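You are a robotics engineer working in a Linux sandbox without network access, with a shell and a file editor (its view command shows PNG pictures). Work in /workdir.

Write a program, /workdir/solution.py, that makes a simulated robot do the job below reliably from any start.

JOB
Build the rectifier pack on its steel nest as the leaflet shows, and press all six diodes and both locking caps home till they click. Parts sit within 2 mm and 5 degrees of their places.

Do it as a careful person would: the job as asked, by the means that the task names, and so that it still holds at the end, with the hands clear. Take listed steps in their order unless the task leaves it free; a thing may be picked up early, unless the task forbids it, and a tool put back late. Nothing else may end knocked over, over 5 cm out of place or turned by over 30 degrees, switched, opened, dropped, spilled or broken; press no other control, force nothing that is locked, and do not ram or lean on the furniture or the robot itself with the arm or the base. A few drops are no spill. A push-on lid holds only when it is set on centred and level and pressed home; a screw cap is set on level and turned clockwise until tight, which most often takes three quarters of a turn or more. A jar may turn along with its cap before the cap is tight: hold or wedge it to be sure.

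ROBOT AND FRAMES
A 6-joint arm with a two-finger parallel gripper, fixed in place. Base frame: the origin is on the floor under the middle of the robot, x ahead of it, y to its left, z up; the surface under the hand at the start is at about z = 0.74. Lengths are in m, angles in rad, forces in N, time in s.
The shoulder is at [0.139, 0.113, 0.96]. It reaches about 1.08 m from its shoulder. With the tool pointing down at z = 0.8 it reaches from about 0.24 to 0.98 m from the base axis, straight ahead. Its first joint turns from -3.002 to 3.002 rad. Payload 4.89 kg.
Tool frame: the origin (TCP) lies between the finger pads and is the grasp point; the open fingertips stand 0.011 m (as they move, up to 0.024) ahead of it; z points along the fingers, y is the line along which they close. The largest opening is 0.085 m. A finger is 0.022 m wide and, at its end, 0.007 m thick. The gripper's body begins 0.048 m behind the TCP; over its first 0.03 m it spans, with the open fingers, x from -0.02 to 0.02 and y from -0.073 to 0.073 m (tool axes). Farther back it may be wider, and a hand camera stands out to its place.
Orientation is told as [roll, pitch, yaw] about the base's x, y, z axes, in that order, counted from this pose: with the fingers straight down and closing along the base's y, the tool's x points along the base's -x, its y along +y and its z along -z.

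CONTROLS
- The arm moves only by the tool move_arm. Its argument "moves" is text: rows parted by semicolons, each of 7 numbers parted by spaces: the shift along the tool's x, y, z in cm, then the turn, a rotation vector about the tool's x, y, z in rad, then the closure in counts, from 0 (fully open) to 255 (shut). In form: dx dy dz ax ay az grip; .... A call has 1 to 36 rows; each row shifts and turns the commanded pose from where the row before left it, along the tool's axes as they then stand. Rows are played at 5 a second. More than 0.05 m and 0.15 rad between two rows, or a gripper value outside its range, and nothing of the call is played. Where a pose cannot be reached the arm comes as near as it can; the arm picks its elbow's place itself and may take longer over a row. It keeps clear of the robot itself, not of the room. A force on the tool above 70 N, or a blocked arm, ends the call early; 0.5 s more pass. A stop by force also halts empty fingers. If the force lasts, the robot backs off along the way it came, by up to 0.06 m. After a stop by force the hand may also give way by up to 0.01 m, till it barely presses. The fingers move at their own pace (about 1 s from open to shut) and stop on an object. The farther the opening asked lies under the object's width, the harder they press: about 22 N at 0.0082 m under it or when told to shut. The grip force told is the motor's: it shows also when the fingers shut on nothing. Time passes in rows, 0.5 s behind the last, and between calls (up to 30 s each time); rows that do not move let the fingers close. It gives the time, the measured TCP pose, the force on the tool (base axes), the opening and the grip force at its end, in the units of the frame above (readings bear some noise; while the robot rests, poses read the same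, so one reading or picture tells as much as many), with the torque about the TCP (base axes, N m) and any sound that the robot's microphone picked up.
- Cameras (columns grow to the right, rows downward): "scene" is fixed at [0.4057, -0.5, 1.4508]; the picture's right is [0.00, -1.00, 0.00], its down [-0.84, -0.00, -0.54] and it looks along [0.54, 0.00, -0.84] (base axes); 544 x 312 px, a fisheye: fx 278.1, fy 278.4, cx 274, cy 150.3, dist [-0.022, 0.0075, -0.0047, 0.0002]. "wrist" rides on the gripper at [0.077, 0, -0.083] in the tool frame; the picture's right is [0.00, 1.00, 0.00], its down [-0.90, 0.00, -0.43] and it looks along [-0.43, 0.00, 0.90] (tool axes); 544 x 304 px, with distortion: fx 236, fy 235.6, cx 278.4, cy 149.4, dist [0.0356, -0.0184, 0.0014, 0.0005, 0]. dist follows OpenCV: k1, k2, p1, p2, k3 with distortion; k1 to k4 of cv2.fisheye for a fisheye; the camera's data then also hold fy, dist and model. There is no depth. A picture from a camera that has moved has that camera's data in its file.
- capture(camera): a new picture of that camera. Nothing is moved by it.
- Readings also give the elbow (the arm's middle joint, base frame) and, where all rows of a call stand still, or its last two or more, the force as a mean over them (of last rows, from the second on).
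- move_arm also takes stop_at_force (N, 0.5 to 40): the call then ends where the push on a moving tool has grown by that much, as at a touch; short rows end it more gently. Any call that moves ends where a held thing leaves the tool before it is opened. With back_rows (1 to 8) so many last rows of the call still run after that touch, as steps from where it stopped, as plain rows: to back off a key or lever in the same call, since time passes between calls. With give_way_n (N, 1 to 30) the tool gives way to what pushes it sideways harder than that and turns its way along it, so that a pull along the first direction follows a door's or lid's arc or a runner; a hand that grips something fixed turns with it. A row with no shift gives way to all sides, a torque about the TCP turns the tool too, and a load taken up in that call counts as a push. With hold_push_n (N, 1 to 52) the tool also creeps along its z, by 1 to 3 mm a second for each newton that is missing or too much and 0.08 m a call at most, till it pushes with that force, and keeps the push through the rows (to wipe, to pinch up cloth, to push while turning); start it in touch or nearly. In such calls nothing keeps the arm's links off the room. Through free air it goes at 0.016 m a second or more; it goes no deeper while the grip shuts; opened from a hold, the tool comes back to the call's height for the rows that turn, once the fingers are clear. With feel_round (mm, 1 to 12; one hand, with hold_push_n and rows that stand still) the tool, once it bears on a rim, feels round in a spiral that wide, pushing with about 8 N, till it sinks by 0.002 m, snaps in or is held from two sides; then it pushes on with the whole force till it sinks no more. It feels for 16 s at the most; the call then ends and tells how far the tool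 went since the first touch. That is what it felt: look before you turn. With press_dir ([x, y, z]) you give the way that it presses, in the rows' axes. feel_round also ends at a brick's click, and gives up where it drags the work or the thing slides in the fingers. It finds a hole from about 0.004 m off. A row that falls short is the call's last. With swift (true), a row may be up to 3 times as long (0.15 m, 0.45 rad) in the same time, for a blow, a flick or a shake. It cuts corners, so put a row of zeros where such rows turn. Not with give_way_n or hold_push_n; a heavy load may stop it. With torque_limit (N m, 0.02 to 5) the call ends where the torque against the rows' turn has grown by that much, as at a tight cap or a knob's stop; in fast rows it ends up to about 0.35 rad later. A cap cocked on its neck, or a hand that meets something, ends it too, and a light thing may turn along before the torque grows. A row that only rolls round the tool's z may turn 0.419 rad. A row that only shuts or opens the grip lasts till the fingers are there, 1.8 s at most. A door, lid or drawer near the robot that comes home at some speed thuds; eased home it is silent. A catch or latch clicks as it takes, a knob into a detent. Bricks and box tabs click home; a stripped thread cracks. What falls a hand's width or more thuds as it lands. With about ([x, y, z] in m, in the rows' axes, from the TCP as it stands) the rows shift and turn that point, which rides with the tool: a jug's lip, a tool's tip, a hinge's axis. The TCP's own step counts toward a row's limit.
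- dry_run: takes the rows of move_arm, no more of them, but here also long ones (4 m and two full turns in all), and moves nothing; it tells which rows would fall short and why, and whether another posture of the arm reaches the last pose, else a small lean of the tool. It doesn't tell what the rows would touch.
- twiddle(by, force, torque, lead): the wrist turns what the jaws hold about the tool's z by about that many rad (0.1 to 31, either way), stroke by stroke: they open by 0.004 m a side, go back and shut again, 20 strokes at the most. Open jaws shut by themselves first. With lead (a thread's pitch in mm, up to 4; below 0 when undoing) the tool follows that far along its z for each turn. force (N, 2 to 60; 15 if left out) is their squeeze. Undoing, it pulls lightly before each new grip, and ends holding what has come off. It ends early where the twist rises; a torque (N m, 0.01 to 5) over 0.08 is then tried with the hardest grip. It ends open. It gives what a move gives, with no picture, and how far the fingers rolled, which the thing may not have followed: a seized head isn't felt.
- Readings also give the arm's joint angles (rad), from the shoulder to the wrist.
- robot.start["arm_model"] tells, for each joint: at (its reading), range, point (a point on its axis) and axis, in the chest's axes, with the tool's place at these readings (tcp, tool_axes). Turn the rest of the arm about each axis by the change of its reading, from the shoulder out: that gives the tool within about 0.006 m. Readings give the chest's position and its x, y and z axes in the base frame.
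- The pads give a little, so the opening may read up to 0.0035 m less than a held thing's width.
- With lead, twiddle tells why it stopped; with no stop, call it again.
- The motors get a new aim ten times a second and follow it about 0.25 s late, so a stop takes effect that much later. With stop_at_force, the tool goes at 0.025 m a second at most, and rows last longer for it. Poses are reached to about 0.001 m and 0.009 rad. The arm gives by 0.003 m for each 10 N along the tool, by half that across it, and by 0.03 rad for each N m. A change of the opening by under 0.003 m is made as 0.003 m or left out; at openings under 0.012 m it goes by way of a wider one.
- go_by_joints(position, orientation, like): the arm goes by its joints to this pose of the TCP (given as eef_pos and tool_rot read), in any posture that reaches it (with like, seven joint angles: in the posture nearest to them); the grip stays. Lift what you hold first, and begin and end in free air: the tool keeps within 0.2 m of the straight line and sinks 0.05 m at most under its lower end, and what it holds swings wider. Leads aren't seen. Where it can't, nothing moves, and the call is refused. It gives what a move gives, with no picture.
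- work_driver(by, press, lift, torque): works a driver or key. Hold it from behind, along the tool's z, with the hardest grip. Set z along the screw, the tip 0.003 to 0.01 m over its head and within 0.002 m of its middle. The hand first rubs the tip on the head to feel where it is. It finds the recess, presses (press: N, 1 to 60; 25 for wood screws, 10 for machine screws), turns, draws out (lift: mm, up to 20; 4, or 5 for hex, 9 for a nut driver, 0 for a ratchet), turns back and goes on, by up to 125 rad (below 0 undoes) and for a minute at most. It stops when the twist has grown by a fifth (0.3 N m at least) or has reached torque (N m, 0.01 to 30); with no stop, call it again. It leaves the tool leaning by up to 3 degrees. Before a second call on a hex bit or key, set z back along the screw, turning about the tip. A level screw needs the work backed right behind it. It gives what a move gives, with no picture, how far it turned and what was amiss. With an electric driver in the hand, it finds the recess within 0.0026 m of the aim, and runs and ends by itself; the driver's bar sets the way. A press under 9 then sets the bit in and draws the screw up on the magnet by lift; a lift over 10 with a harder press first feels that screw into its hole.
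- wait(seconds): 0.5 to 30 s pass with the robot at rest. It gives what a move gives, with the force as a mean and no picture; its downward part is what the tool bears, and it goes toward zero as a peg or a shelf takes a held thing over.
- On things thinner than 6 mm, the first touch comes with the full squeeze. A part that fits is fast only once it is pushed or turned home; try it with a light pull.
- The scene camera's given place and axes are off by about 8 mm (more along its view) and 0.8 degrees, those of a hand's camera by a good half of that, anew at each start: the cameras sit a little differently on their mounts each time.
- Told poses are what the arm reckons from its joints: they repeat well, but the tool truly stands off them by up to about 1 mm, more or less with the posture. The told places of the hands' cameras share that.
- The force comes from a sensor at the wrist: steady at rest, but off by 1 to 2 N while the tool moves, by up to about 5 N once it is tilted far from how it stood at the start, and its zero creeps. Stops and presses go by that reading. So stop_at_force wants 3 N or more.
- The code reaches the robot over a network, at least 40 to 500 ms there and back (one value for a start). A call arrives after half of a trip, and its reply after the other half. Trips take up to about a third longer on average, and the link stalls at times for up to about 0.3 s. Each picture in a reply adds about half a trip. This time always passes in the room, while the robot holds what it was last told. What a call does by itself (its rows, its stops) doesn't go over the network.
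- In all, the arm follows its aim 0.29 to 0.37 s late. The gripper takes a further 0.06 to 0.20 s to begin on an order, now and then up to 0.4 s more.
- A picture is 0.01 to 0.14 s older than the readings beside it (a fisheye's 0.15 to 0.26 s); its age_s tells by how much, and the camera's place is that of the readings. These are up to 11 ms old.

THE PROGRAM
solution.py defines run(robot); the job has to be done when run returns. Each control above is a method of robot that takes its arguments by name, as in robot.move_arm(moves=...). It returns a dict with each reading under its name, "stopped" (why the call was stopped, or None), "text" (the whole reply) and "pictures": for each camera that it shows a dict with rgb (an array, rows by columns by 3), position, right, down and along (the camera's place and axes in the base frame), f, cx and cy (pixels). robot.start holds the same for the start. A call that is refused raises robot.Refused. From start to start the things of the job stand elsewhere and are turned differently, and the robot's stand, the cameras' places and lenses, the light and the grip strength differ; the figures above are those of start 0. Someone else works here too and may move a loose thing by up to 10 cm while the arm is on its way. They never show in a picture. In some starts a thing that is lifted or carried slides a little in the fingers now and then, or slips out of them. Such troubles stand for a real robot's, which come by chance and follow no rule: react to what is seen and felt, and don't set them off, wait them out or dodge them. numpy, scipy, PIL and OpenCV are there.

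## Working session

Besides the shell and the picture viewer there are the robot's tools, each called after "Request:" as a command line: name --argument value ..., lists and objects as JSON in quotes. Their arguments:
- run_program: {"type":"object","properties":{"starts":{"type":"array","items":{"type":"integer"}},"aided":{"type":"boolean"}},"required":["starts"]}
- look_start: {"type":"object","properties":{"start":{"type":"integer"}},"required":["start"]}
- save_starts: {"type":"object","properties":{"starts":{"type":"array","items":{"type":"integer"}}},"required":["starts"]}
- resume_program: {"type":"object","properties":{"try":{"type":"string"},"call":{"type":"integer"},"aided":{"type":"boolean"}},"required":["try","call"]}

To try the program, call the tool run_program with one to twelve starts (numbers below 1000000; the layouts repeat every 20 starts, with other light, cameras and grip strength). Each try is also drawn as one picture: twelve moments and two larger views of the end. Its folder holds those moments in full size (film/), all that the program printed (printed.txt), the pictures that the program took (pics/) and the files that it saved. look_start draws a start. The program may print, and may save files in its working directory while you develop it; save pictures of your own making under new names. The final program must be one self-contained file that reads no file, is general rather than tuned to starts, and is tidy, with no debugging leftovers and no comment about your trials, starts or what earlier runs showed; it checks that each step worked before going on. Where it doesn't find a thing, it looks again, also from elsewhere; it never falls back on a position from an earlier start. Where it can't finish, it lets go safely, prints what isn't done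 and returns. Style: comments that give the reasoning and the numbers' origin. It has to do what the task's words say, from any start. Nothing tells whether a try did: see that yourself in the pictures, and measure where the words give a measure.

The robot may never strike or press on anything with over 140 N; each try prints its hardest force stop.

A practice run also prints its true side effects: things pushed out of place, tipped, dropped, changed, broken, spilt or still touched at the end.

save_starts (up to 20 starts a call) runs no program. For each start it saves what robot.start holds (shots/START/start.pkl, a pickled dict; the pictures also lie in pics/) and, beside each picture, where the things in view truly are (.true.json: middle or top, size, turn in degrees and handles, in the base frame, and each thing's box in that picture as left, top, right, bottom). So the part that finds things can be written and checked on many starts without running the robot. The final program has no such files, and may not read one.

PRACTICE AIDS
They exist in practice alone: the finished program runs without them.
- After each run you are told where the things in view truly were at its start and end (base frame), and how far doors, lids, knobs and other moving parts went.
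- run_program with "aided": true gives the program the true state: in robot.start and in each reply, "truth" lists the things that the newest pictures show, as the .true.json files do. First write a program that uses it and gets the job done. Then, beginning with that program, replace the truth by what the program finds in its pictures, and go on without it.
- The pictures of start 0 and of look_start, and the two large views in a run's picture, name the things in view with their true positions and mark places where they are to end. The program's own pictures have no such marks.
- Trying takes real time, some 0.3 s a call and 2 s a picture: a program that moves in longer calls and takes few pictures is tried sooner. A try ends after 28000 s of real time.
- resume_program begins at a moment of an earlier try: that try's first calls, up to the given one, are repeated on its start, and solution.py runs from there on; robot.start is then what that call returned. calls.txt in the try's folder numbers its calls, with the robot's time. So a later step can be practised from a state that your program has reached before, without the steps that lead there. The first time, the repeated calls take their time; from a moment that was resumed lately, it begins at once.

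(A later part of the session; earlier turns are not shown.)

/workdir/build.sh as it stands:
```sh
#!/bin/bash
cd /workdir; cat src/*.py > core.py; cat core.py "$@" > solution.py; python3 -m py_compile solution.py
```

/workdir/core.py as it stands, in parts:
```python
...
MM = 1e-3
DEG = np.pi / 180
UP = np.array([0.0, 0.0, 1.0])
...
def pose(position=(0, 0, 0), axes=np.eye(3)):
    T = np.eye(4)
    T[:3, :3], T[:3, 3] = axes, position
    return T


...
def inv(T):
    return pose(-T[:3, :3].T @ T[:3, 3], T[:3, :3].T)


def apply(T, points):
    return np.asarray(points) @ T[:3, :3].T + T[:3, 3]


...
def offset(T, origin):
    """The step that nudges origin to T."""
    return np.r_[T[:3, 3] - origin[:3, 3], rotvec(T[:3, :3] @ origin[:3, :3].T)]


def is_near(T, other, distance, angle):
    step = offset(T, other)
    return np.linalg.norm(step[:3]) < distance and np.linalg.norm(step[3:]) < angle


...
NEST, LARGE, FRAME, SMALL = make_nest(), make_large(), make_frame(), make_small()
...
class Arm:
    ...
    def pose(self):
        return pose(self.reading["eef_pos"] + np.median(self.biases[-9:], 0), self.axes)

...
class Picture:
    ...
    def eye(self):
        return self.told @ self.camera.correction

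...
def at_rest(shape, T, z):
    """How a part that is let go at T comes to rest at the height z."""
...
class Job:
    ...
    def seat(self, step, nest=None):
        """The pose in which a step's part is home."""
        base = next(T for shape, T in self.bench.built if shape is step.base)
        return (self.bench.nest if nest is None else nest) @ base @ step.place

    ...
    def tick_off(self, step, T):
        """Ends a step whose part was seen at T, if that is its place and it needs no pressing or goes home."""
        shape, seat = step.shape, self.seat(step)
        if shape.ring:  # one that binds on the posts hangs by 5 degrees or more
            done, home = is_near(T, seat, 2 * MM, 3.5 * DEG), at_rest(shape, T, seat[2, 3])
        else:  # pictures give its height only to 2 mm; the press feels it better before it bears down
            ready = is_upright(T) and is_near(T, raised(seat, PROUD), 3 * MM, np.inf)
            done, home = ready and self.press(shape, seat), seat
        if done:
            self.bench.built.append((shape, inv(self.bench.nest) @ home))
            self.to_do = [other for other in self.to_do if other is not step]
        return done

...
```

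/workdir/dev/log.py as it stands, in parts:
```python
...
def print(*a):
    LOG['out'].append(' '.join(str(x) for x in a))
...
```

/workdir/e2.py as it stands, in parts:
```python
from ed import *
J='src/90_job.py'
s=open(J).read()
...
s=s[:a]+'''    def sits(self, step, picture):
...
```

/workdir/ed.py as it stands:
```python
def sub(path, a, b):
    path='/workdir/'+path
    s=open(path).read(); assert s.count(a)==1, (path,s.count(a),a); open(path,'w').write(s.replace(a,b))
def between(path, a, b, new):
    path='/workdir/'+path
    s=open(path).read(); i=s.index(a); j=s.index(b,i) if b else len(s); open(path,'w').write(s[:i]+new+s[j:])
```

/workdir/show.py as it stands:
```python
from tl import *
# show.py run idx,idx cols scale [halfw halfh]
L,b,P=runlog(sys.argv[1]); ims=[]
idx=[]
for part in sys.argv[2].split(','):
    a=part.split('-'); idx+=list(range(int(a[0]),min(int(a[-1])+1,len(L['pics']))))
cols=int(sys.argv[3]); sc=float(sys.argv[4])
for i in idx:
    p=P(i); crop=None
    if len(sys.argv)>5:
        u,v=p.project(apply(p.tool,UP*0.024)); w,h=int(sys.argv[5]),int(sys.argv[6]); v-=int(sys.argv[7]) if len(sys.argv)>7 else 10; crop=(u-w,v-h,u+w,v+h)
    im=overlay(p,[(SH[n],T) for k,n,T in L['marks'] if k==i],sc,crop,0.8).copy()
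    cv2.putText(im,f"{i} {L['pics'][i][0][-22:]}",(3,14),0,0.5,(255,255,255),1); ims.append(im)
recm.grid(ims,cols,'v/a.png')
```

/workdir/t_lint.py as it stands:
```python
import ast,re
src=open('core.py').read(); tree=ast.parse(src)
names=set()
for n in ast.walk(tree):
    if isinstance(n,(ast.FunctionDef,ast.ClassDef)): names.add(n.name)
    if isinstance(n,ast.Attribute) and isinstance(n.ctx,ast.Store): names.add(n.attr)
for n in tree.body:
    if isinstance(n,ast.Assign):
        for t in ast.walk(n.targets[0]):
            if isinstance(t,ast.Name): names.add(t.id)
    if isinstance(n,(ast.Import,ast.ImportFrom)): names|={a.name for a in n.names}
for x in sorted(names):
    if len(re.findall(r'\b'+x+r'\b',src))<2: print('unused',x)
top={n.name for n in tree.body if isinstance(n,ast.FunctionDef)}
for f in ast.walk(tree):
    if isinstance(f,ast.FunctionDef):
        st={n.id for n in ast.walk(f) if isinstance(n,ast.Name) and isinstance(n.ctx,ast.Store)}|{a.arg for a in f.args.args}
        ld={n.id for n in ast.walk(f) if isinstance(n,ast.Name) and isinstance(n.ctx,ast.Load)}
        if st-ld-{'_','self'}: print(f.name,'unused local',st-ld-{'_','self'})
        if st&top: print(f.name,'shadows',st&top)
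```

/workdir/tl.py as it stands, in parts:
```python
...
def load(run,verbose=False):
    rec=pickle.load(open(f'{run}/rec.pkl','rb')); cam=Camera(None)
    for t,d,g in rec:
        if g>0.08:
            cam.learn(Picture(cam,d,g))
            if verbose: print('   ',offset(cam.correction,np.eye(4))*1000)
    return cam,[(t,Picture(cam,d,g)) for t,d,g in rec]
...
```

```bash
cd /workdir; cat lg.sh; ./lg.sh 024_start54 22 40 "doesn't sit" | cut -c1-220
```

```text
#!/bin/bash
# lg.sh run [before after pattern]
f=runs/$1/log.txt
sed -e 's/; the commanded pose is now the measured one//' -e "s/{'stop_at_force': \([0-9]*\)}/<\1>/" -e 's/ z \[ 0.  0. -1.\]//' -e 's/\] move /] /' -e 's/  */ /g' $f | grep -v -e "^ grip" -e "\(travel\|open_to\|let_go\) tips [^a-z]*gap [0-9.]* [0-9]*N F [^a-z]*$" | grep -B${2:-3} -A${3:-6} "${4:-Trying}" | cut -c1-170
[127] pic 25 put/sight
 held black diode moved [ 0.19 -0.1 0. ] [-0. 0. 0.] agree 0.50 like 0.70
 sight [29.4 42.4 18.5] yaw -35.0 z [0. 0. 1.]
[128] put tips [30.2 42.2 47.3] gap 11.5 44N F [-0.6 0. 0.4] 
[129] put/feel <8> tips [30.1 42.4 30.1] gap 11.5 44N F [-1.8 0. 4.4] 
[134] pic 26 look_at_pack
 sits 1.0
[136] finish/<genexpr>/tick_off/press/feel <4> tips [29.4 42.7 33.3] gap 5.6 0N F [-0.3 0.3 0.9] 
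[137] finish/<genexpr>/tick_off/press/feel <26> tips [30.1 42.5 31.2] gap 1.6 34N F [-1.8 0.5 2.2] stopped in row 20: TOUCH ['heard: snap']
 press True
[142] pic 27 approach
 found lead frame 0.82 [-17.7 215.6 0. ] yaw -18.6 z [0. 0. 1.]
 take lead frame put [ 7.8 193.4 25.5] yaw -131.1 open 29.3 cost 1.69
[144] take/feel <5> tips [ 7.9 193.2 1.5] gap 28.8 0N F [-0.4 0.7 0.1] 
[146] take tips [ 7.7 193.5 61.4] gap 18.4 41N F [-0.9 -0.2 0. ] 
[148] pic 28 put/sight
 held lead frame moved [ 0.15 -0.18 -0.21] [ 0.2 -0.2 0.1] agree 0.73 like 0.00
 sight [-0.1 -0.1 22. ] yaw 0.1 z [-0. 0. 1.]
[149] put tips [ 31.5 -12.6 61.6] gap 18.4 40N F [-0.3 0.4 -0.1] 
[150] put/feel <8> tips [ 31.5 -12.9 22.6] gap 18.4 41N F [-1.3 -0.4 2.9] 
[155] pic 29 look_at_pack
 sits 1.0
Trying again: the lead frame doesn't sit in its place
[157] pic 30 recover/look_at_pack
 sits 1.0
[159] pic 31 recover/look_round
[161] pic 32 recover/look_round
 strayplate lead frame 0.68 [-0.2 0.3 21.9] yaw 0.4 z [-0.02 -0.01 1. ]
[164] pic 33 approach
 found small heat sink 0.89 [127.7 49.6 0. ] yaw 155.0 z [0. 0. 1.]
 take small heat sink put [107.9 71.1 25. ] yaw -137.5 open 38.5 cost 1.69
[166] take/feel <5> tips [108.3 71.2 2.7] gap 38.4 0N F [-0.7 0.3 0.8] 
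[168] take tips [107.9 71. 62.3] gap 27.6 44N F [-0.1 1.1 -1.1] 
[170] pic 34 put/sight
 held small heat sink moved [ 0.09 -0.13 -0.4 ] [ 0.3 0.1 -0.1] agree 0.69 like 0.00
 sight [-0.2 0.1 30. ] yaw 0.1 z [-0. 0. 1.]
[171] put tips [ 26.4 -11.9 62.8] gap 27.6 44N F [-0.7 0.4 -0.3] 
[172] put/feel <8> tips [ 26.7 -11.5 31.8] gap 27.6 44N F [-0.8 0. 2.5] 
[177] pic 35 look_at_pack
 sits 1.0
[180] pic 36 approach
 found red diode 0.85 [152.9 -17.8 6.3] yaw -128.8 z [-0.63 -0.78 0. ]
 take red diode tip [145.7 -26.8 25.6] yaw -128.8 open 23.5 cost 0.00
[182] take/feel <5> tips [145.6 -26.5 1.7] gap 24.0 0N F [-1. -0.2 0.6] 
[184] take tips [146.1 -26.7 62.1] gap 12.4 38N F [-1.1 0.1 -0.5] 
[186] pic 37 stand_up
 held red diode moved [0.28 0.06 0.13] [-0. -4.7 0. ] agree 0.47 like 0.71
[188] stand_up/set_down/feel <8> tips [-98.3 34.1 17.7] gap 12.4 38N F [-2.4 1.3 2.7] 
[189] stand_up/set_down/feel <3> tips [-98.7 34.2 9.6] gap 12.4 38N F [-2.4 1. 3.2] stopped in row 11: TOUCH 
[194] pic 38 approach
 found red diode 0.90 [-101.6 44.2 0. ] yaw 0.0 z [0. 0. 1.]
 take red diode put [-101.6 44.2 32.6] yaw 90.0 open 22.1 cost 0.00
[196] take/feel <5> tips [-101. 44. 8.6] gap 22.1 0N F [-1.2 -0.7 0.6] 
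[198] pic 39 take
 held red diode moved [-0.51 0.12 0. ] [0. 0. 0.] agree 0.38 like 0.62
[199] take tips [-101.6 44. 61.7] gap 11.2 44N F [ 0. 0.4 -1.4] 
[201] pic 40 put/sight
 held red diode moved [0.51 0.04 0. ] [-0. 0. 0.] agree 0.39 like 0.67
 sight [29. 0.5 32.5] yaw -89.4 z [-0. -0. 1.]
[202] put tips [28.7 0.3 60.7] gap 11.2 44N F [-1.1 0.4 0.2] 
[203] put/feel <8> tips [29. 0.4 43.2] gap 11.2 44N F [-0.5 0. 0.3] 
[208] pic 41 look_at_pack
 sits 1.0
```

```bash
cd /workdir; cat tl.py | head -40; cat t_ba.py; python3 show.py 024_start54 29,30 2 2
```

```text
from core import *
import pickle,recm,sys,time,glob
np.set_printoptions(suppress=True,precision=2,linewidth=200)
def load(run,verbose=False):
    rec=pickle.load(open(f'{run}/rec.pkl','rb')); cam=Camera(None)
    for t,d,g in rec:
        if g>0.08:
            cam.learn(Picture(cam,d,g))
            if verbose: print('   ',offset(cam.correction,np.eye(4))*1000)
    return cam,[(t,Picture(cam,d,g)) for t,d,g in rec]
def overlay(p,items,sc=2,crop=None,gamma=1.0,others=()):
    im=cv2.resize(np.clip(255*(p.data['rgb']/255.)**gamma,0,255).astype(np.uint8),None,fx=sc,fy=sc,interpolation=cv2.INTER_CUBIC)
    for k,(sh,T) in enumerate(items):
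        _,px,_=p.edge_points(sh,T,[o for o in list(items)+list(others) if o[1] is not T])
        for u,v in (px+0.5)*sc-0.5: cv2.circle(im,(int(round(u)),int(round(v))),0 if sc<5 else 1,[(255,255,0),(0,255,255),(255,0,255)][k%3],-1)
    if crop is not None:
        x0,y0,x1,y1=[int(c*sc) for c in crop]; im=im[max(y0,0):y1,max(x0,0):x1]
    return im
def around(p,pt,r):
    u,v=p.project(pt); return (u-r,v-r,u+r,v+r)
import json
def truth(start):
    out=[]
    for c in ('wrist','scene'):
        for t in json.load(open(f'shots/{start}/pics/000_{c}.true.json'))['things']:
            if not any(t['name']==o['name'] and t['centre']==o['centre'] for o in out): out.append(t)
    return out
def surveys():
    for run,cam,rec in pickle.load(open('survey.pkl','rb')):
        yield run,int(run.split('start')[1]),cam,[(t,Picture(cam,d,g)) for t,d,g in rec]
def bench_of(cam,ps):
    b=Bench(None,cam); p=[p for t,p in ps if t=='over'][0]
    plan=PlanView(flat(UP*(BENCH_Z+NEST_TOP/2)),(-1.2,1.2),(-1.2,1.2),5*MM)
    g,seen=plan.draw(p,p.mat); votes=(plan.draw(p,p.colours['metal'])[0]-g)*seen
    score,T=search_outline(plan,votes,NEST,np.arange(0,180,5)*DEG)
    centre,yaw=apply(T,NEST.boxes[0,:3]*[1,1,0]),heading(T[:3,0]); yaw+=np.pi*(polar(1,yaw)@centre<0)
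    N=flat([*centre[:2],BENCH_Z],yaw)@pose(-NEST.boxes[0,:3]*[1,1,0])
    b.nest=fit(NEST,N,[p for t,p in ps if t=='cal'],[0.01,0.01,0.002,0,0,0.05],(12,6,3,2))
    b.map_room([p for t,p in ps if t in('over','scan')]); b.score=score
    return b
from tl import *
def built_at(L,b):
    """for each picture the number of built solids and what is held"""
    out={}; n=1
    txt=L['out']; cur=None
    held={i:(SH[name],after) for i,name,before,after in L.get('held',[])}
    for line in txt:
        if '] pic ' in line:
            cur=int(line.split('] pic ')[1].split()[0]); out[cur]=(n,held.get(cur),line.split()[-1])
        if line.startswith('    sits') :
            v=float(line.split()[1])
            if n<len(b.built):
                sh=b.built[n][0]
                if v>(0.5 if sh.ring else 0.45): n+=1
    return out
def ba(cam,b,views,pads=None,prior=(3*MM,0.008),reaches=(4,3,2,1.5,1.5)):
    """views: (picture, n built, held). unknown: cam 6, each of plates 3+z"""
    plates=[k for k,(s,T) in enumerate(b.built) if not s.skin]
    N=6+4*len(plates)
    sol=[list(x) for x in b.solids]
    x=np.zeros(N); c0=cam.correction.copy(); T0={k:sol[k][1] for k in plates}
    spread=np.r_[[prior[0]]*3,[prior[1]]*3,np.tile([2*MM,2*MM,0.3*MM,0.02],len(plates))]
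    for reach in np.repeat(reaches,2):
        H=np.diag(1/spread**2); g=-x/spread**2
        for p,n,held in views:
            for j,k in enumerate(plates):
                if k>=n: continue
                others=[tuple(s) for s in sol[k+1:n]]+([(held[0],p.tool@held[1])] if held else [])
                pts,pull,miss,w=p.match(sol[k][0],sol[k][1],reach,others)
                J=np.zeros((len(pts),N)); R=p.eye[:3,:3]
                J[:,:3]=-pull@R; J[:,3:6]=-np.cross(pts-p.eye[:3,3],pull)@R
                J[:,6+4*j:9+4*j]=pull; J[:,9+4*j]=np.cross(pts-sol[k][1][:3,3],pull)[:,2]
                H+=J.T@(J*w[:,None])/0.25; g+=J.T@(w*miss)/0.25
        x=x+np.linalg.solve(H,g)
        cam.correction=c0@pose(x[:3],rot(x[3:6]))
        for j,k in enumerate(plates): sol[k][1]=nudged(T0[k],np.r_[x[6+4*j:9+4*j],0,0,x[9+4*j]])
    return c0,x,sol
def err_at(c0,c1,pt):
    """where a point (tool frame), truly at pt under c1, appears under c0"""
    return apply(MOUNT@c0@inv(c1)@inv(MOUNT),pt)-pt
if __name__=='__main__':
  for run in sys.argv[1:]:
    L,b,P=runlog(run); cam=b.camera; B=built_at(L,b)
    views=[(P(i),n,h) for i,(n,h,who) in B.items() if who.endswith(('put','look_at_pack'))]
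    c0,x,sol=ba(cam,b,views)
    print(run,'pad cal',offset(c0,np.eye(4))*1000,'ba',offset(cam.correction,np.eye(4))*1000)
    print('    err at tips',err_at(c0,cam.correction,np.array([0,0,.024]))*1000,'+35',err_at(c0,cam.correction,np.array([0,0,.059]))*1000,'plates',x[6:].reshape(-1,4)[:,:3].ravel()*1000)
```

View /workdir/v/a.png

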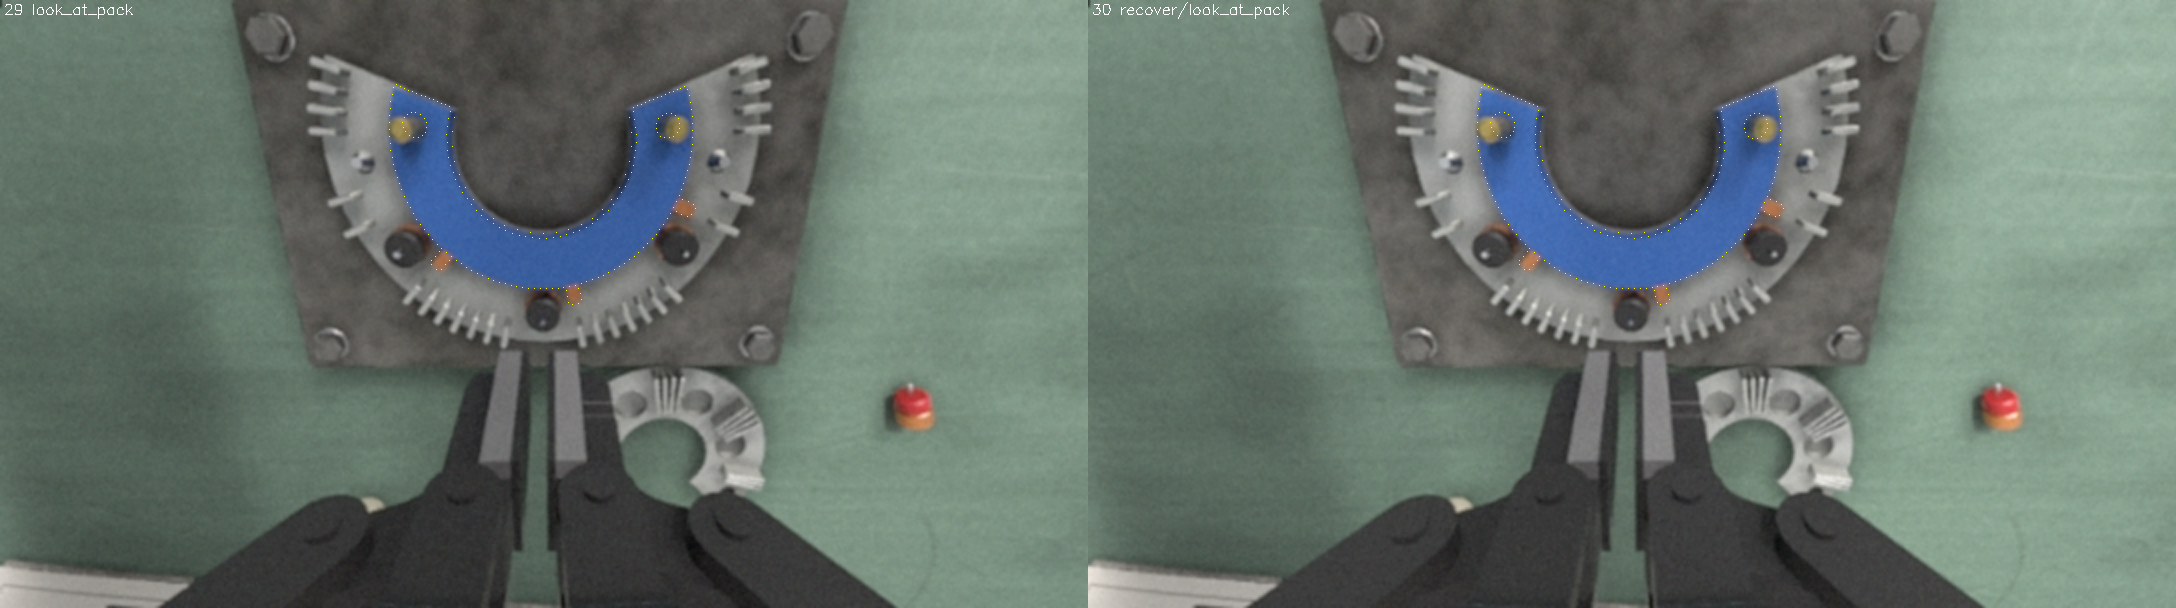

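```bash
cd /workdir; cat > t_fs.py <<'E'
from tl import *
import glob
for f in sorted(glob.glob('runs/02[124]_*/log.pkl')):
    L=pickle.load(open(f,'rb')); nest=L['bench'][0]; built=L['bench'][1]
    row=[]
    for i,name,T in L['marks']:
        if 'look_at_pack' in L['pics'][i][0] and name in('large heat sink','lead frame','small heat sink'):
            z={'large heat sink':16,'lead frame':22,'small heat sink':30}[name]*MM
            base=np.eye(4) if name.startswith('large') else pose(built[1][1][:3,3]*[1,1,0],built[1][1][:3,:3])
            d=offset(inv(nest)@T,base@pose(UP*z))
            row.append(f"{name[:3]} {np.linalg.norm(d[:3])/MM:.1f}({d[2]/MM:+.1f}) {np.linalg.norm(d[3:])/DEG:.1f}")
    print(f[5:16],' | '.join(row))
E
python3 t_fs.py
```

```text
021_start11 lar 0.7(+0.0) 0.0 | lea 0.7(+0.0) 0.0 | sma 0.8(+0.0) 0.2
021_start12 lar 0.2(+0.0) 0.2
021_start13 lar 0.3(+0.0) 0.3 | lea 0.4(+0.0) 0.3 | sma 0.4(+0.0) 0.2
021_start16 lar 0.4(+0.0) 0.0 | lea 0.2(+0.0) 0.0 | sma 0.3(+0.0) 0.3
021_start17 lar 0.2(+0.0) 0.2 | lea 0.0(+0.0) 0.1 | sma 0.4(+0.0) 0.1
021_start9/ lar 0.6(-0.0) 0.0 | lea 0.5(-0.0) 0.1 | sma 0.5(-0.0) 0.2
022_start32 lar 0.4(+0.0) 0.2 | lea 0.5(+0.0) 0.0 | sma 1.1(+0.0) 0.4
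022_start33 lar 0.6(+0.0) 0.1 | lea 0.2(+0.0) 0.3 | sma 0.7(+0.0) 0.2
022_start34 lar 0.2(+0.0) 0.0 | lea 0.3(+0.0) 0.2 | sma 0.3(+0.0) 0.2
022_start35 lar 0.6(+0.0) 0.1 | lea 0.4(+0.0) 0.3 | sma 0.8(+0.0) 0.1
022_start36 lar 0.1(+0.0) 0.0 | lea 0.2(+0.0) 0.0 | sma 0.3(+0.0) 0.5
022_start37 lar 0.4(+0.0) 0.0 | lea 0.4(+0.0) 0.1 | sma 0.5(+0.0) 0.0
022_start38 lar 0.4(+0.0) 0.1 | lea 0.2(+0.0) 1.0 | sma 0.8(+0.0) 0.3
022_start39 lar 0.8(-0.0) 0.1 | lea 0.4(-0.0) 0.2 | sma 0.6(-0.0) 0.3
022_start40 lar 0.8(+0.0) 0.3 | lea 0.2(+0.0) 0.3 | sma 0.9(+0.0) 0.2
022_start41 lar 0.9(+0.0) 0.2 | lea 0.4(+0.0) 0.2 | sma 0.7(+0.0) 0.5
022_start42 lar 0.3(+0.0) 0.1 | lea 0.6(+0.0) 0.5 | sma 0.5(+0.0) 0.1
022_start43 lar 0.4(-0.0) 0.0 | lea 0.1(-0.0) 0.1 | sma 0.4(-0.0) 0.1
024_start44 lar 0.6(+0.1) 0.4 | lea 0.5(-0.2) 1.3 | sma 1.1(-0.1) 1.5
024_start45 lar 0.5(+0.3) 0.4 | lea 1.0(-0.1) 1.7 | sma 0.4(+0.0) 1.0
024_start46 lar 0.2(+0.2) 0.4 | lea 0.3(-0.3) 2.2 | sma 0.4(+0.0) 0.9
024_start47 lar 0.6(+0.4) 0.6 | lea 0.7(-0.1) 1.7 | sma 0.9(+0.4) 1.3
024_start48 lar 0.7(+0.2) 0.3 | lea 0.6(-0.2) 1.7 | sma 0.5(+0.3) 0.9
024_start49 lar 0.6(+0.4) 0.4 | lea 0.2(+0.1) 2.0 | sma 0.4(+0.1) 1.5
024_start50 lar 0.6(+0.4) 0.6 | lea 0.7(-0.3) 1.4 | sma 0.2(+0.0) 1.3
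024_start51 lar 0.7(+0.5) 0.3 | lea 0.5(+0.4) 2.2 | sma 0.9(+0.6) 1.0
024_start52 lar 0.7(+0.1) 0.2 | lea 0.6(-0.1) 2.8 | sma 0.7(+0.0) 0.9
024_start53 lar 0.4(+0.3) 0.2 | lea 0.1(-0.0) 2.4 | sma 0.5(+0.0) 0.7
024_start54 lar 0.4(-0.1) 0.7 | lea 0.5(-0.2) 3.7 | lea 0.4(-0.2) 3.8 | sma 0.3(-0.2) 1.3
024_start55 lar 0.9(+0.1) 0.1 | lea 0.8(+0.0) 3.2 | sma 0.8(+0.1) 1.1
```

```bash
cd /workdir; cat > t_fs.py <<'E'
from tl import *
import glob
SHP={s.name:s for s in (LARGE,FRAME,SMALL)}
for f in sorted(glob.glob('runs/02[34]_*/log.pkl')):
    L=pickle.load(open(f,'rb')); nest=L['bench'][0]; built=L['bench'][1]
    row=[]
    for i,name,T in L['marks']:
        if name in SHP and name!='large heat sink' and ('look_at_pack' in L['pics'][i][0] or 'look_round' in L['pics'][i][0]):
            z={'large heat sink':16,'lead frame':22,'small heat sink':30}[name]*MM
            base=np.eye(4) if name.startswith('large') else pose(built[1][1][:3,3]*[1,1,0],built[1][1][:3,:3])
            S=base@pose(UP*z); R=inv(nest)@T
            d=offset(R,S)
            if np.linalg.norm(d[:3])>0.02: continue
            o=SHP[name].outline; dz=(apply(R,o)-apply(S,o))[:,2]/MM
            row.append(f"{name[:3]}{'R' if 'round' in L['pics'][i][0] else ''} {np.round(d[:3]/MM,1)} {np.round(d[3:]/DEG,1)} dz {dz.min():.1f}..{dz.max():.1f}")
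    print(f[5:16],' | '.join(row))
E
python3 t_fs.py
```

```text
023_start19 leaR [ 0.2 -0.2 -0.6] [-0.3 -2.5 -0. ] dz -1.5..1.5 | leaR [ 0.2 -0.2 -0.6] [-0.3 -2.5 -0. ] dz -1.5..1.5 | smaR [ 0.7 -0.2 -0.1] [ 0.2 -0.6  0.3] dz -0.4..0.4 | smaR [ 0.7 -0.2 -0.1] [ 0.2 -0.6  0.3] dz -0.4..0.4
023_start28 leaR [-0.1 -0.3  0.2] [-1.  -1.9 -0.4] dz -1.0..2.0 | leaR [-0.1 -0.3  0.2] [-1.  -1.9 -0.4] dz -1.0..2.0 | smaR [-0.1 -0.2  0.6] [-0.4 -0.1  0.6] dz 0.3..1.0 | smaR [-0.1 -0.2  0.6] [-0.4 -0.1  0.6] dz 0.3..1.0
023_start35 leaR [ 0.4 -0.  -0.7] [ 0.2 -1.   0.1] dz -1.1..0.2 | leaR [ 0.4 -0.  -0.7] [ 0.2 -1.   0.1] dz -1.1..0.2 | smaR [ 0.3 -0.2 -0.4] [ 0.1 -0.5 -0.2] dz -0.6..-0.0 | smaR [ 0.3 -0.2 -0.4] [ 0.1 -0.5 -0.2] dz -0.6..-0.0
023_start41 
024_start44 lea [ 0.3 -0.2 -0.2] [ 0.3 -1.2  0.1] dz -0.8..0.9 | sma [ 0.8 -0.7 -0.1] [ 0.1 -1.4 -0.4] dz -0.6..0.9
024_start45 lea [ 0.3  0.9 -0.1] [-0.5 -1.6  0.3] dz -0.9..1.2 | sma [0.2 0.3 0. ] [ 0.1 -1.  -0.1] dz -0.3..0.8
024_start46 lea [-0.2 -0.1 -0.3] [-0.6 -2.1 -0.4] dz -1.2..1.4 | sma [0.3 0.3 0. ] [-0.1 -0.9 -0.1] dz -0.3..0.7
024_start47 lea [ 0.4 -0.5 -0.1] [-0.  -1.6 -0.4] dz -0.5..1.3 | sma [ 0.5 -0.6  0.4] [ 0.1 -1.1 -0.5] dz 0.1..1.3
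024_start48 lea [ 0.3  0.5 -0.2] [ 0.1 -1.7  0.1] dz -0.7..1.3 | sma [0.5 0.1 0.3] [-0.1 -0.9 -0.1] dz -0.1..1.0
024_start49 lea [-0.1  0.   0.1] [ 0.2 -2.   0.2] dz -0.5..1.8 | sma [-0.1 -0.4  0.1] [ 0.1 -1.4 -0.6] dz -0.3..1.2
024_start50 lea [-0.6 -0.2 -0.3] [ 0.7 -1.2  0.2] dz -1.2..0.8 | sma [ 0.2 -0.   0. ] [ 0.1 -1.3  0.1] dz -0.4..1.0
024_start51 lea [ 0.3 -0.2  0.4] [-0.4 -2.1 -0.1] dz -0.5..2.1 | sma [ 0.6 -0.2  0.6] [-0.2 -1.   0.3] dz 0.2..1.4
024_start52 lea [ 0.5  0.4 -0.1] [-0.4 -2.7 -0. ] dz -1.1..2.2 | sma [ 0.6 -0.1  0. ] [ 0.3 -0.8 -0.4] dz -0.3..0.7
024_start53 lea [ 0.1 -0.1 -0. ] [-0.5 -2.3 -0.4] dz -1.0..1.9 | sma [0.4 0.2 0. ] [-0.2 -0.6 -0.2] dz -0.2..0.5
024_start54 lea [ 0.2  0.4 -0.2] [-0.8 -3.6  0.2] dz -1.7..2.7 | lea [ 0.2  0.3 -0.2] [-1.1 -3.6  0.2] dz -1.9..2.7 | leaR [ 0.2  0.2 -0.1] [ 0.5 -1.3  0.8] dz -0.8..1.1 | leaR [ 0.2  0.2 -0.1] [ 0.5 -1.3  0.8] dz -0.8..1.1 | sma [ 0.2 -0.1 -0.2] [ 0.5 -1.1  0.7] dz -0.8..0.6
024_start55 lea [ 0.7 -0.5  0. ] [-1.  -3.1 -0.3] dz -1.5..2.6 | sma [ 0.8 -0.1  0.1] [-0.2 -1.1 -0.1] dz -0.3..0.9
```

```bash
cd /workdir; python3 - <<'E'
from ed import sub
sub('src/90_job.py', """        if shape.ring:  # one that binds on the posts hangs by 5 degrees or more
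            done, home = is_near(T, seat, 2 * MM, 3.5 * DEG), at_rest(shape, T, seat[2, 3])
""", """        if shape.ring:  # one that binds on the posts hangs by 6 degrees, its middle 3 mm or more too high
            done, home = is_near(T, seat, 2 * MM, 4.5 * DEG), at_rest(shape, T, seat[2, 3])
""")
E
./build.sh; python3 t_lint.py; awk 'length>120' solution.py | wc -l; wc solution.py; cmp core.py solution.py && echo same; grep -n -i -E "open\(|pickle|truth|start [0-9]|trial|earlier run|debug|import " solution.py; grep -n "print(" solution.py; grep -n "#" solution.py | cut -c1-175 | head -120
```

```text
unused numpy
unused run
0
  2050  13852 103825 solution.py
same
15:import collections
16:import contextlib
17:import copy
18:import functools
19:import itertools
21:import cv2
22:import numpy as np
23:from scipy.ndimage import gaussian_filter
24:from scipy.spatial.transform import Rotation
2010:                print(f"Trying again: {trouble}")
2018:                print(f"Trying again: {trouble}")
2046:        print("The pack is built; all six diodes and both caps are home.")
2048:        print(f"Stopping: {trouble}. Not fitted: {', '.join(step.shape.name for step in job.to_do)}.")
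29:BENCH_Z = 0.74  # as told; the nest's measured height replaces it
40:# ---------------------------------------------------------------- geometry
127:# ---------------------------------------------------------------- the parts' shapes
138:        self.skin = {}  # for each colour, points of the surface with their normals
140:        self.outline = np.zeros((0, 3))  # points that bound it
141:        self.flanks = np.zeros((0, 5))  # point on the axis, radius, slope: outlines of round things
142:        self.boxes = np.zeros((0, 7))  # middle, yaw, half sizes
143:        self.drums = np.zeros((0, 5))  # x, y, foot, top, radius
144:        self.ring = None  # of a plate: inner radius, outer radius, half angle, thickness
145:        self.length = None  # of a diode's or cap's body
146:        self.plain = False  # of one colour and with soft corners, so that only its outline shows well
289:# All sizes below are measured from close pictures of the parts, to about 0.2 mm.
310:    for corner in corners:  # bolt heads
335:    for angle in POCKET_ANGLES + 12 * DEG:  # copper tabs
359:    diode.flanks = diode.flanks[diode.flanks[:, 3] > MM]  # the lead is thinner than the blur
377:# ---------------------------------------------------------------- the arm
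381:CAMERA_MOUNT = np.array([0.077, 0.0, -0.083])  # as told, in the tool frame
382:PAD_HALF, PAD_THICK = 11 * MM, 7 * MM  # as told
477:        if not 0.22 < span < self.upper_arm + self.forearm - 0.004:  # folded onto itself, or stretched out
479:        if np.linalg.norm(link) < 0.3 or abs(roll) > self.roll_range - 0.01:  # wrist singular, or at its stop
512:            if stopped and "row's line" in stopped:  # the command is cut back along the way only
535:        # A small error is mostly the joints' play, which the next move does not repeat.
559:# ---------------------------------------------------------------- pictures
561:# Log ratios green/red and green/blue of the bench's mat under white light.
563:CAMERA_AXES = np.array([[0, -0.9026, -0.4305], [1, 0, 0], [0, -0.4305, 0.9026]])  # as told
633:        # Greenness is 0.19 on the mat in any light, 0.1 or less on floor, walls and parts.
655:        # Where the lamp shines on a cap, its tint is washed out or the picture is clipped.
804:EDGE_NOISE = 0.5  # px; wider than the scatter of one point, since neighbours err alike
835:    slope = slope / (slope + 15)  # so that a few glints do not outvote the rest
887:# ---------------------------------------------------------------- the bench
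889:TRAVEL = 62 * MM  # fingertips over the bench: clears the posts (44 mm) with a diode hanging below
890:CLUTTER = 19 * MM  # height given to all that is not mat and not known; the cartons are about as tall
891:BOARD_LEAN, BOARD_TOP = 22 * DEG, 0.27  # the leaflets' stands, measured in pictures
940:        self.built = [(NEST, np.eye(4))]  # shapes with their poses in the nest's frame
941:        self.sides = None  # the mat's ends along the nest's y; walls may stand there
942:        self.door_frame = 28 * MM  # how much farther the links keep off: a door frame stands proud of the wall
943:        self.boards = []  # leaflets: frame at the foot's middle with x pointing back, and half width
944:        self.plan = self.mat = None  # the map: where bare mat was last seen
973:        radii = np.r_[balls[:, 3], 0.08, 0.05, 0.085, 0.07, 0.07]  # the joints' housings
1014:        least = min(0.0, self.clearance(start, arm.gap)) - 2 * MM  # where it is too near, it may still leave
1027:            if "on something outside" in str(trouble):  # a link has met something: keep farther off from now on
1066:    # -- the first look round
1073:        arm.move(pose([*arm.aim[:2, 3], BENCH_Z + 0.38], arm.aim[:3, :3]))  # above the leaflets
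1090:                yaw += np.pi * (polar(1, yaw) @ centre < 0)  # it faces the robot, as the leaflet does
1118:        points = points[points[:, 0] > 0.09]  # behind the nest
1119:        for _ in range(3):  # a Hough transform, one line at a time
1128:            # The fingers hide stretches of a foot, so it counts as going on until mat shows behind it.
1165:        # Pictures give the height only to about 2 mm, too coarse for a 6 mm plate; a touch is better.
1175:# ---------------------------------------------------------------- finding loose parts
1177:# From close by, a diode's likeness is 0.65 to 0.85 and a cap's 0.85 to 1.1; the limits leave room for blur and shade.
1241:    pivot = pose(UP * (tip_ahead(picture.gap) - 3 * MM))  # it sinks, and swings about the pads' grip
1254:    if shape is CAP:  # the nest's steel has much the same tint, but a level under 1.2, where a cap has 1.8
1337:# ---------------------------------------------------------------- finding parts that have fallen on something
1395:    low = pictures[0].ground(np.array([UP]), bench.z)[0] - [0.18, 0.18, 0.015]  # a box round the picture's middle
1442:# ---------------------------------------------------------------- grips
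1444:TIPS_UP = 1.3 * MM  # fingertips over the underside of a plate or a lying part
1445:# Fingertips over an upright part's underside: as high as can be, for the fins, but with 4.5 mm
1446:# of the part between the pads, since they ride up over less than 2.5 mm.
1448:TILT = 62 * DEG  # a part let go 28 degrees off upright falls onto its base; it would topple from 49
1450:# What a grip is good for: to put the part in its place, to tip it over, or only to bring it into the open.
1452:# Lean in degrees and the pads' shift along themselves in mm; leaning pads take the part with their lower corner.
1464:        self.measured = False  # whether a picture has shown the part in the fingers
1490:    if T[2, 2] < -0.9:  # a cap on its top is tipped onto its side first
1494:    # Lying: with the camera on the side of its top, and its base just past the pads' edge, it can be stood up.
1528:        if firm > top - 1.5 * MM and grazed < top + MM:  # not on a lead
1532:# ---------------------------------------------------------------- fetching
1534:NARROW = 5 * MM  # an opening that hides little of the picture, and straddles a diode's lead
1535:# Asked this far under a part's width the fingers press with full force (from 8.2 mm on), but
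1536:# a pad that slips over a sink's rim stops short of wedging between the fins.
1539:# Where to look for a part, as x and y in the nest's frame and the distance; together they cover the bench.
1551:        self.balked = []  # poses that the fingers could not get down to
1552:        self.last_place = None  # where the part in work was last between the fingers
1626:                self.balked.append(tool)  # should the part stay, the next touch is another one
1631:                    arm.feel(-UP * 1.5 * MM, 8)  # about 3 N: the rubber holds better than the steel below
1657:            # Room counts in mm; a radian of turning is worth a fraction of one, and under 1 mm is a last resort.
1687:                # Grips of equal worth may take turns from look to look; any close look will do for them.
1694:            if grip and not fresh:  # it may be glare that hides it from this side
1712:        under, over = (8 * MM, 4 * MM) if rough else (4 * MM, 2.5 * MM)  # the pads give by up to 3.5 mm
1719:            grip.held[1, 3] = 0  # the pads centre it
1720:            if grip.use == PUT:  # while it stands its height is sure, so one picture gives its place in the hand
1752:        # Near the nest's front there is most room for the arm; and a part is best not carried over other things.
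1799:        # So far over, the arm can lean only to its left and keep its wrist off the bench.
1828:# ---------------------------------------------------------------- building
1830:POCKET_DEPTH = 3.5 * MM  # down to a diode's home
1831:PROUD = 1.3 * MM  # a diode or cap that has not clicked yet stands so much above its home
1832:ATTEMPTS = 16  # for each part
1834:# A part, the plate it goes on, its pose there, and how far above that pose it first meets pin, post or pocket.
1849:# Heights: the sinks are 6 mm thick and the frame 8 mm; the nest's pins are 12 mm long and the posts 22 mm.
1867:        self.coaxed = False  # whether the part in work has had its one push toward its seat
1888:        # A plate goes all the way. A diode or cap is let go short of its catch, with its foot in the
1889:        # pocket or over the post, and drops the rest; the fingers may meet the fins even earlier.
1893:            goal, height = self.sight(step), entry + 17 * MM  # clear of anything that may already be there
1898:                if allowed <= left < entry - 6 * MM:  # it binds: lifting it would take the plate below along
1902:                if left > entry + 1.5 * MM:  # something else is in the way
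1919:        if shape is CAP:  # on bright aluminium it may show no outline; but it hides the brass post
1921:            yellowness = picture.sample(tint_of(picture.soft)[..., 1], post)  # brass has 0.6, a cap under 0.2
1925:        return T if score > 0.45 else None  # an empty pocket scores about 0.3, a filled one 0.8
1935:        if not touched or height < PROUD + 1.6 * MM:  # else it stands askew
1937:                arm.feel(-UP * (force * 0.6 + 5) * MM, force, 0.8 * MM)  # the arm gives by 0.5 mm a newton
1939:                if height < (0.7 if arm.clicked else -0.6) * MM:  # home, or the fingers have slid past it
1941:        self.hand.let_go(7 * MM)  # wider first: so narrow an opening may have shut on the lead
1942:        return height < 2 * MM if arm.clicked else abs(height) < 0.6 * MM  # no click if it was home before
1947:        if shape.ring:  # one that binds on the posts hangs by 6 degrees, its middle 3 mm or more too high
1949:        else:  # pictures give its height only to 2 mm; the press feels it better before it bears down
1965:        holes = (LARGE_HOLES if shape is LARGE else POSTS - [4, 0, 0]) * MM  # pads behind the small sink's fins
1985:            if self.tick_off(step, T):  # glare may have hidden it from the first look
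```

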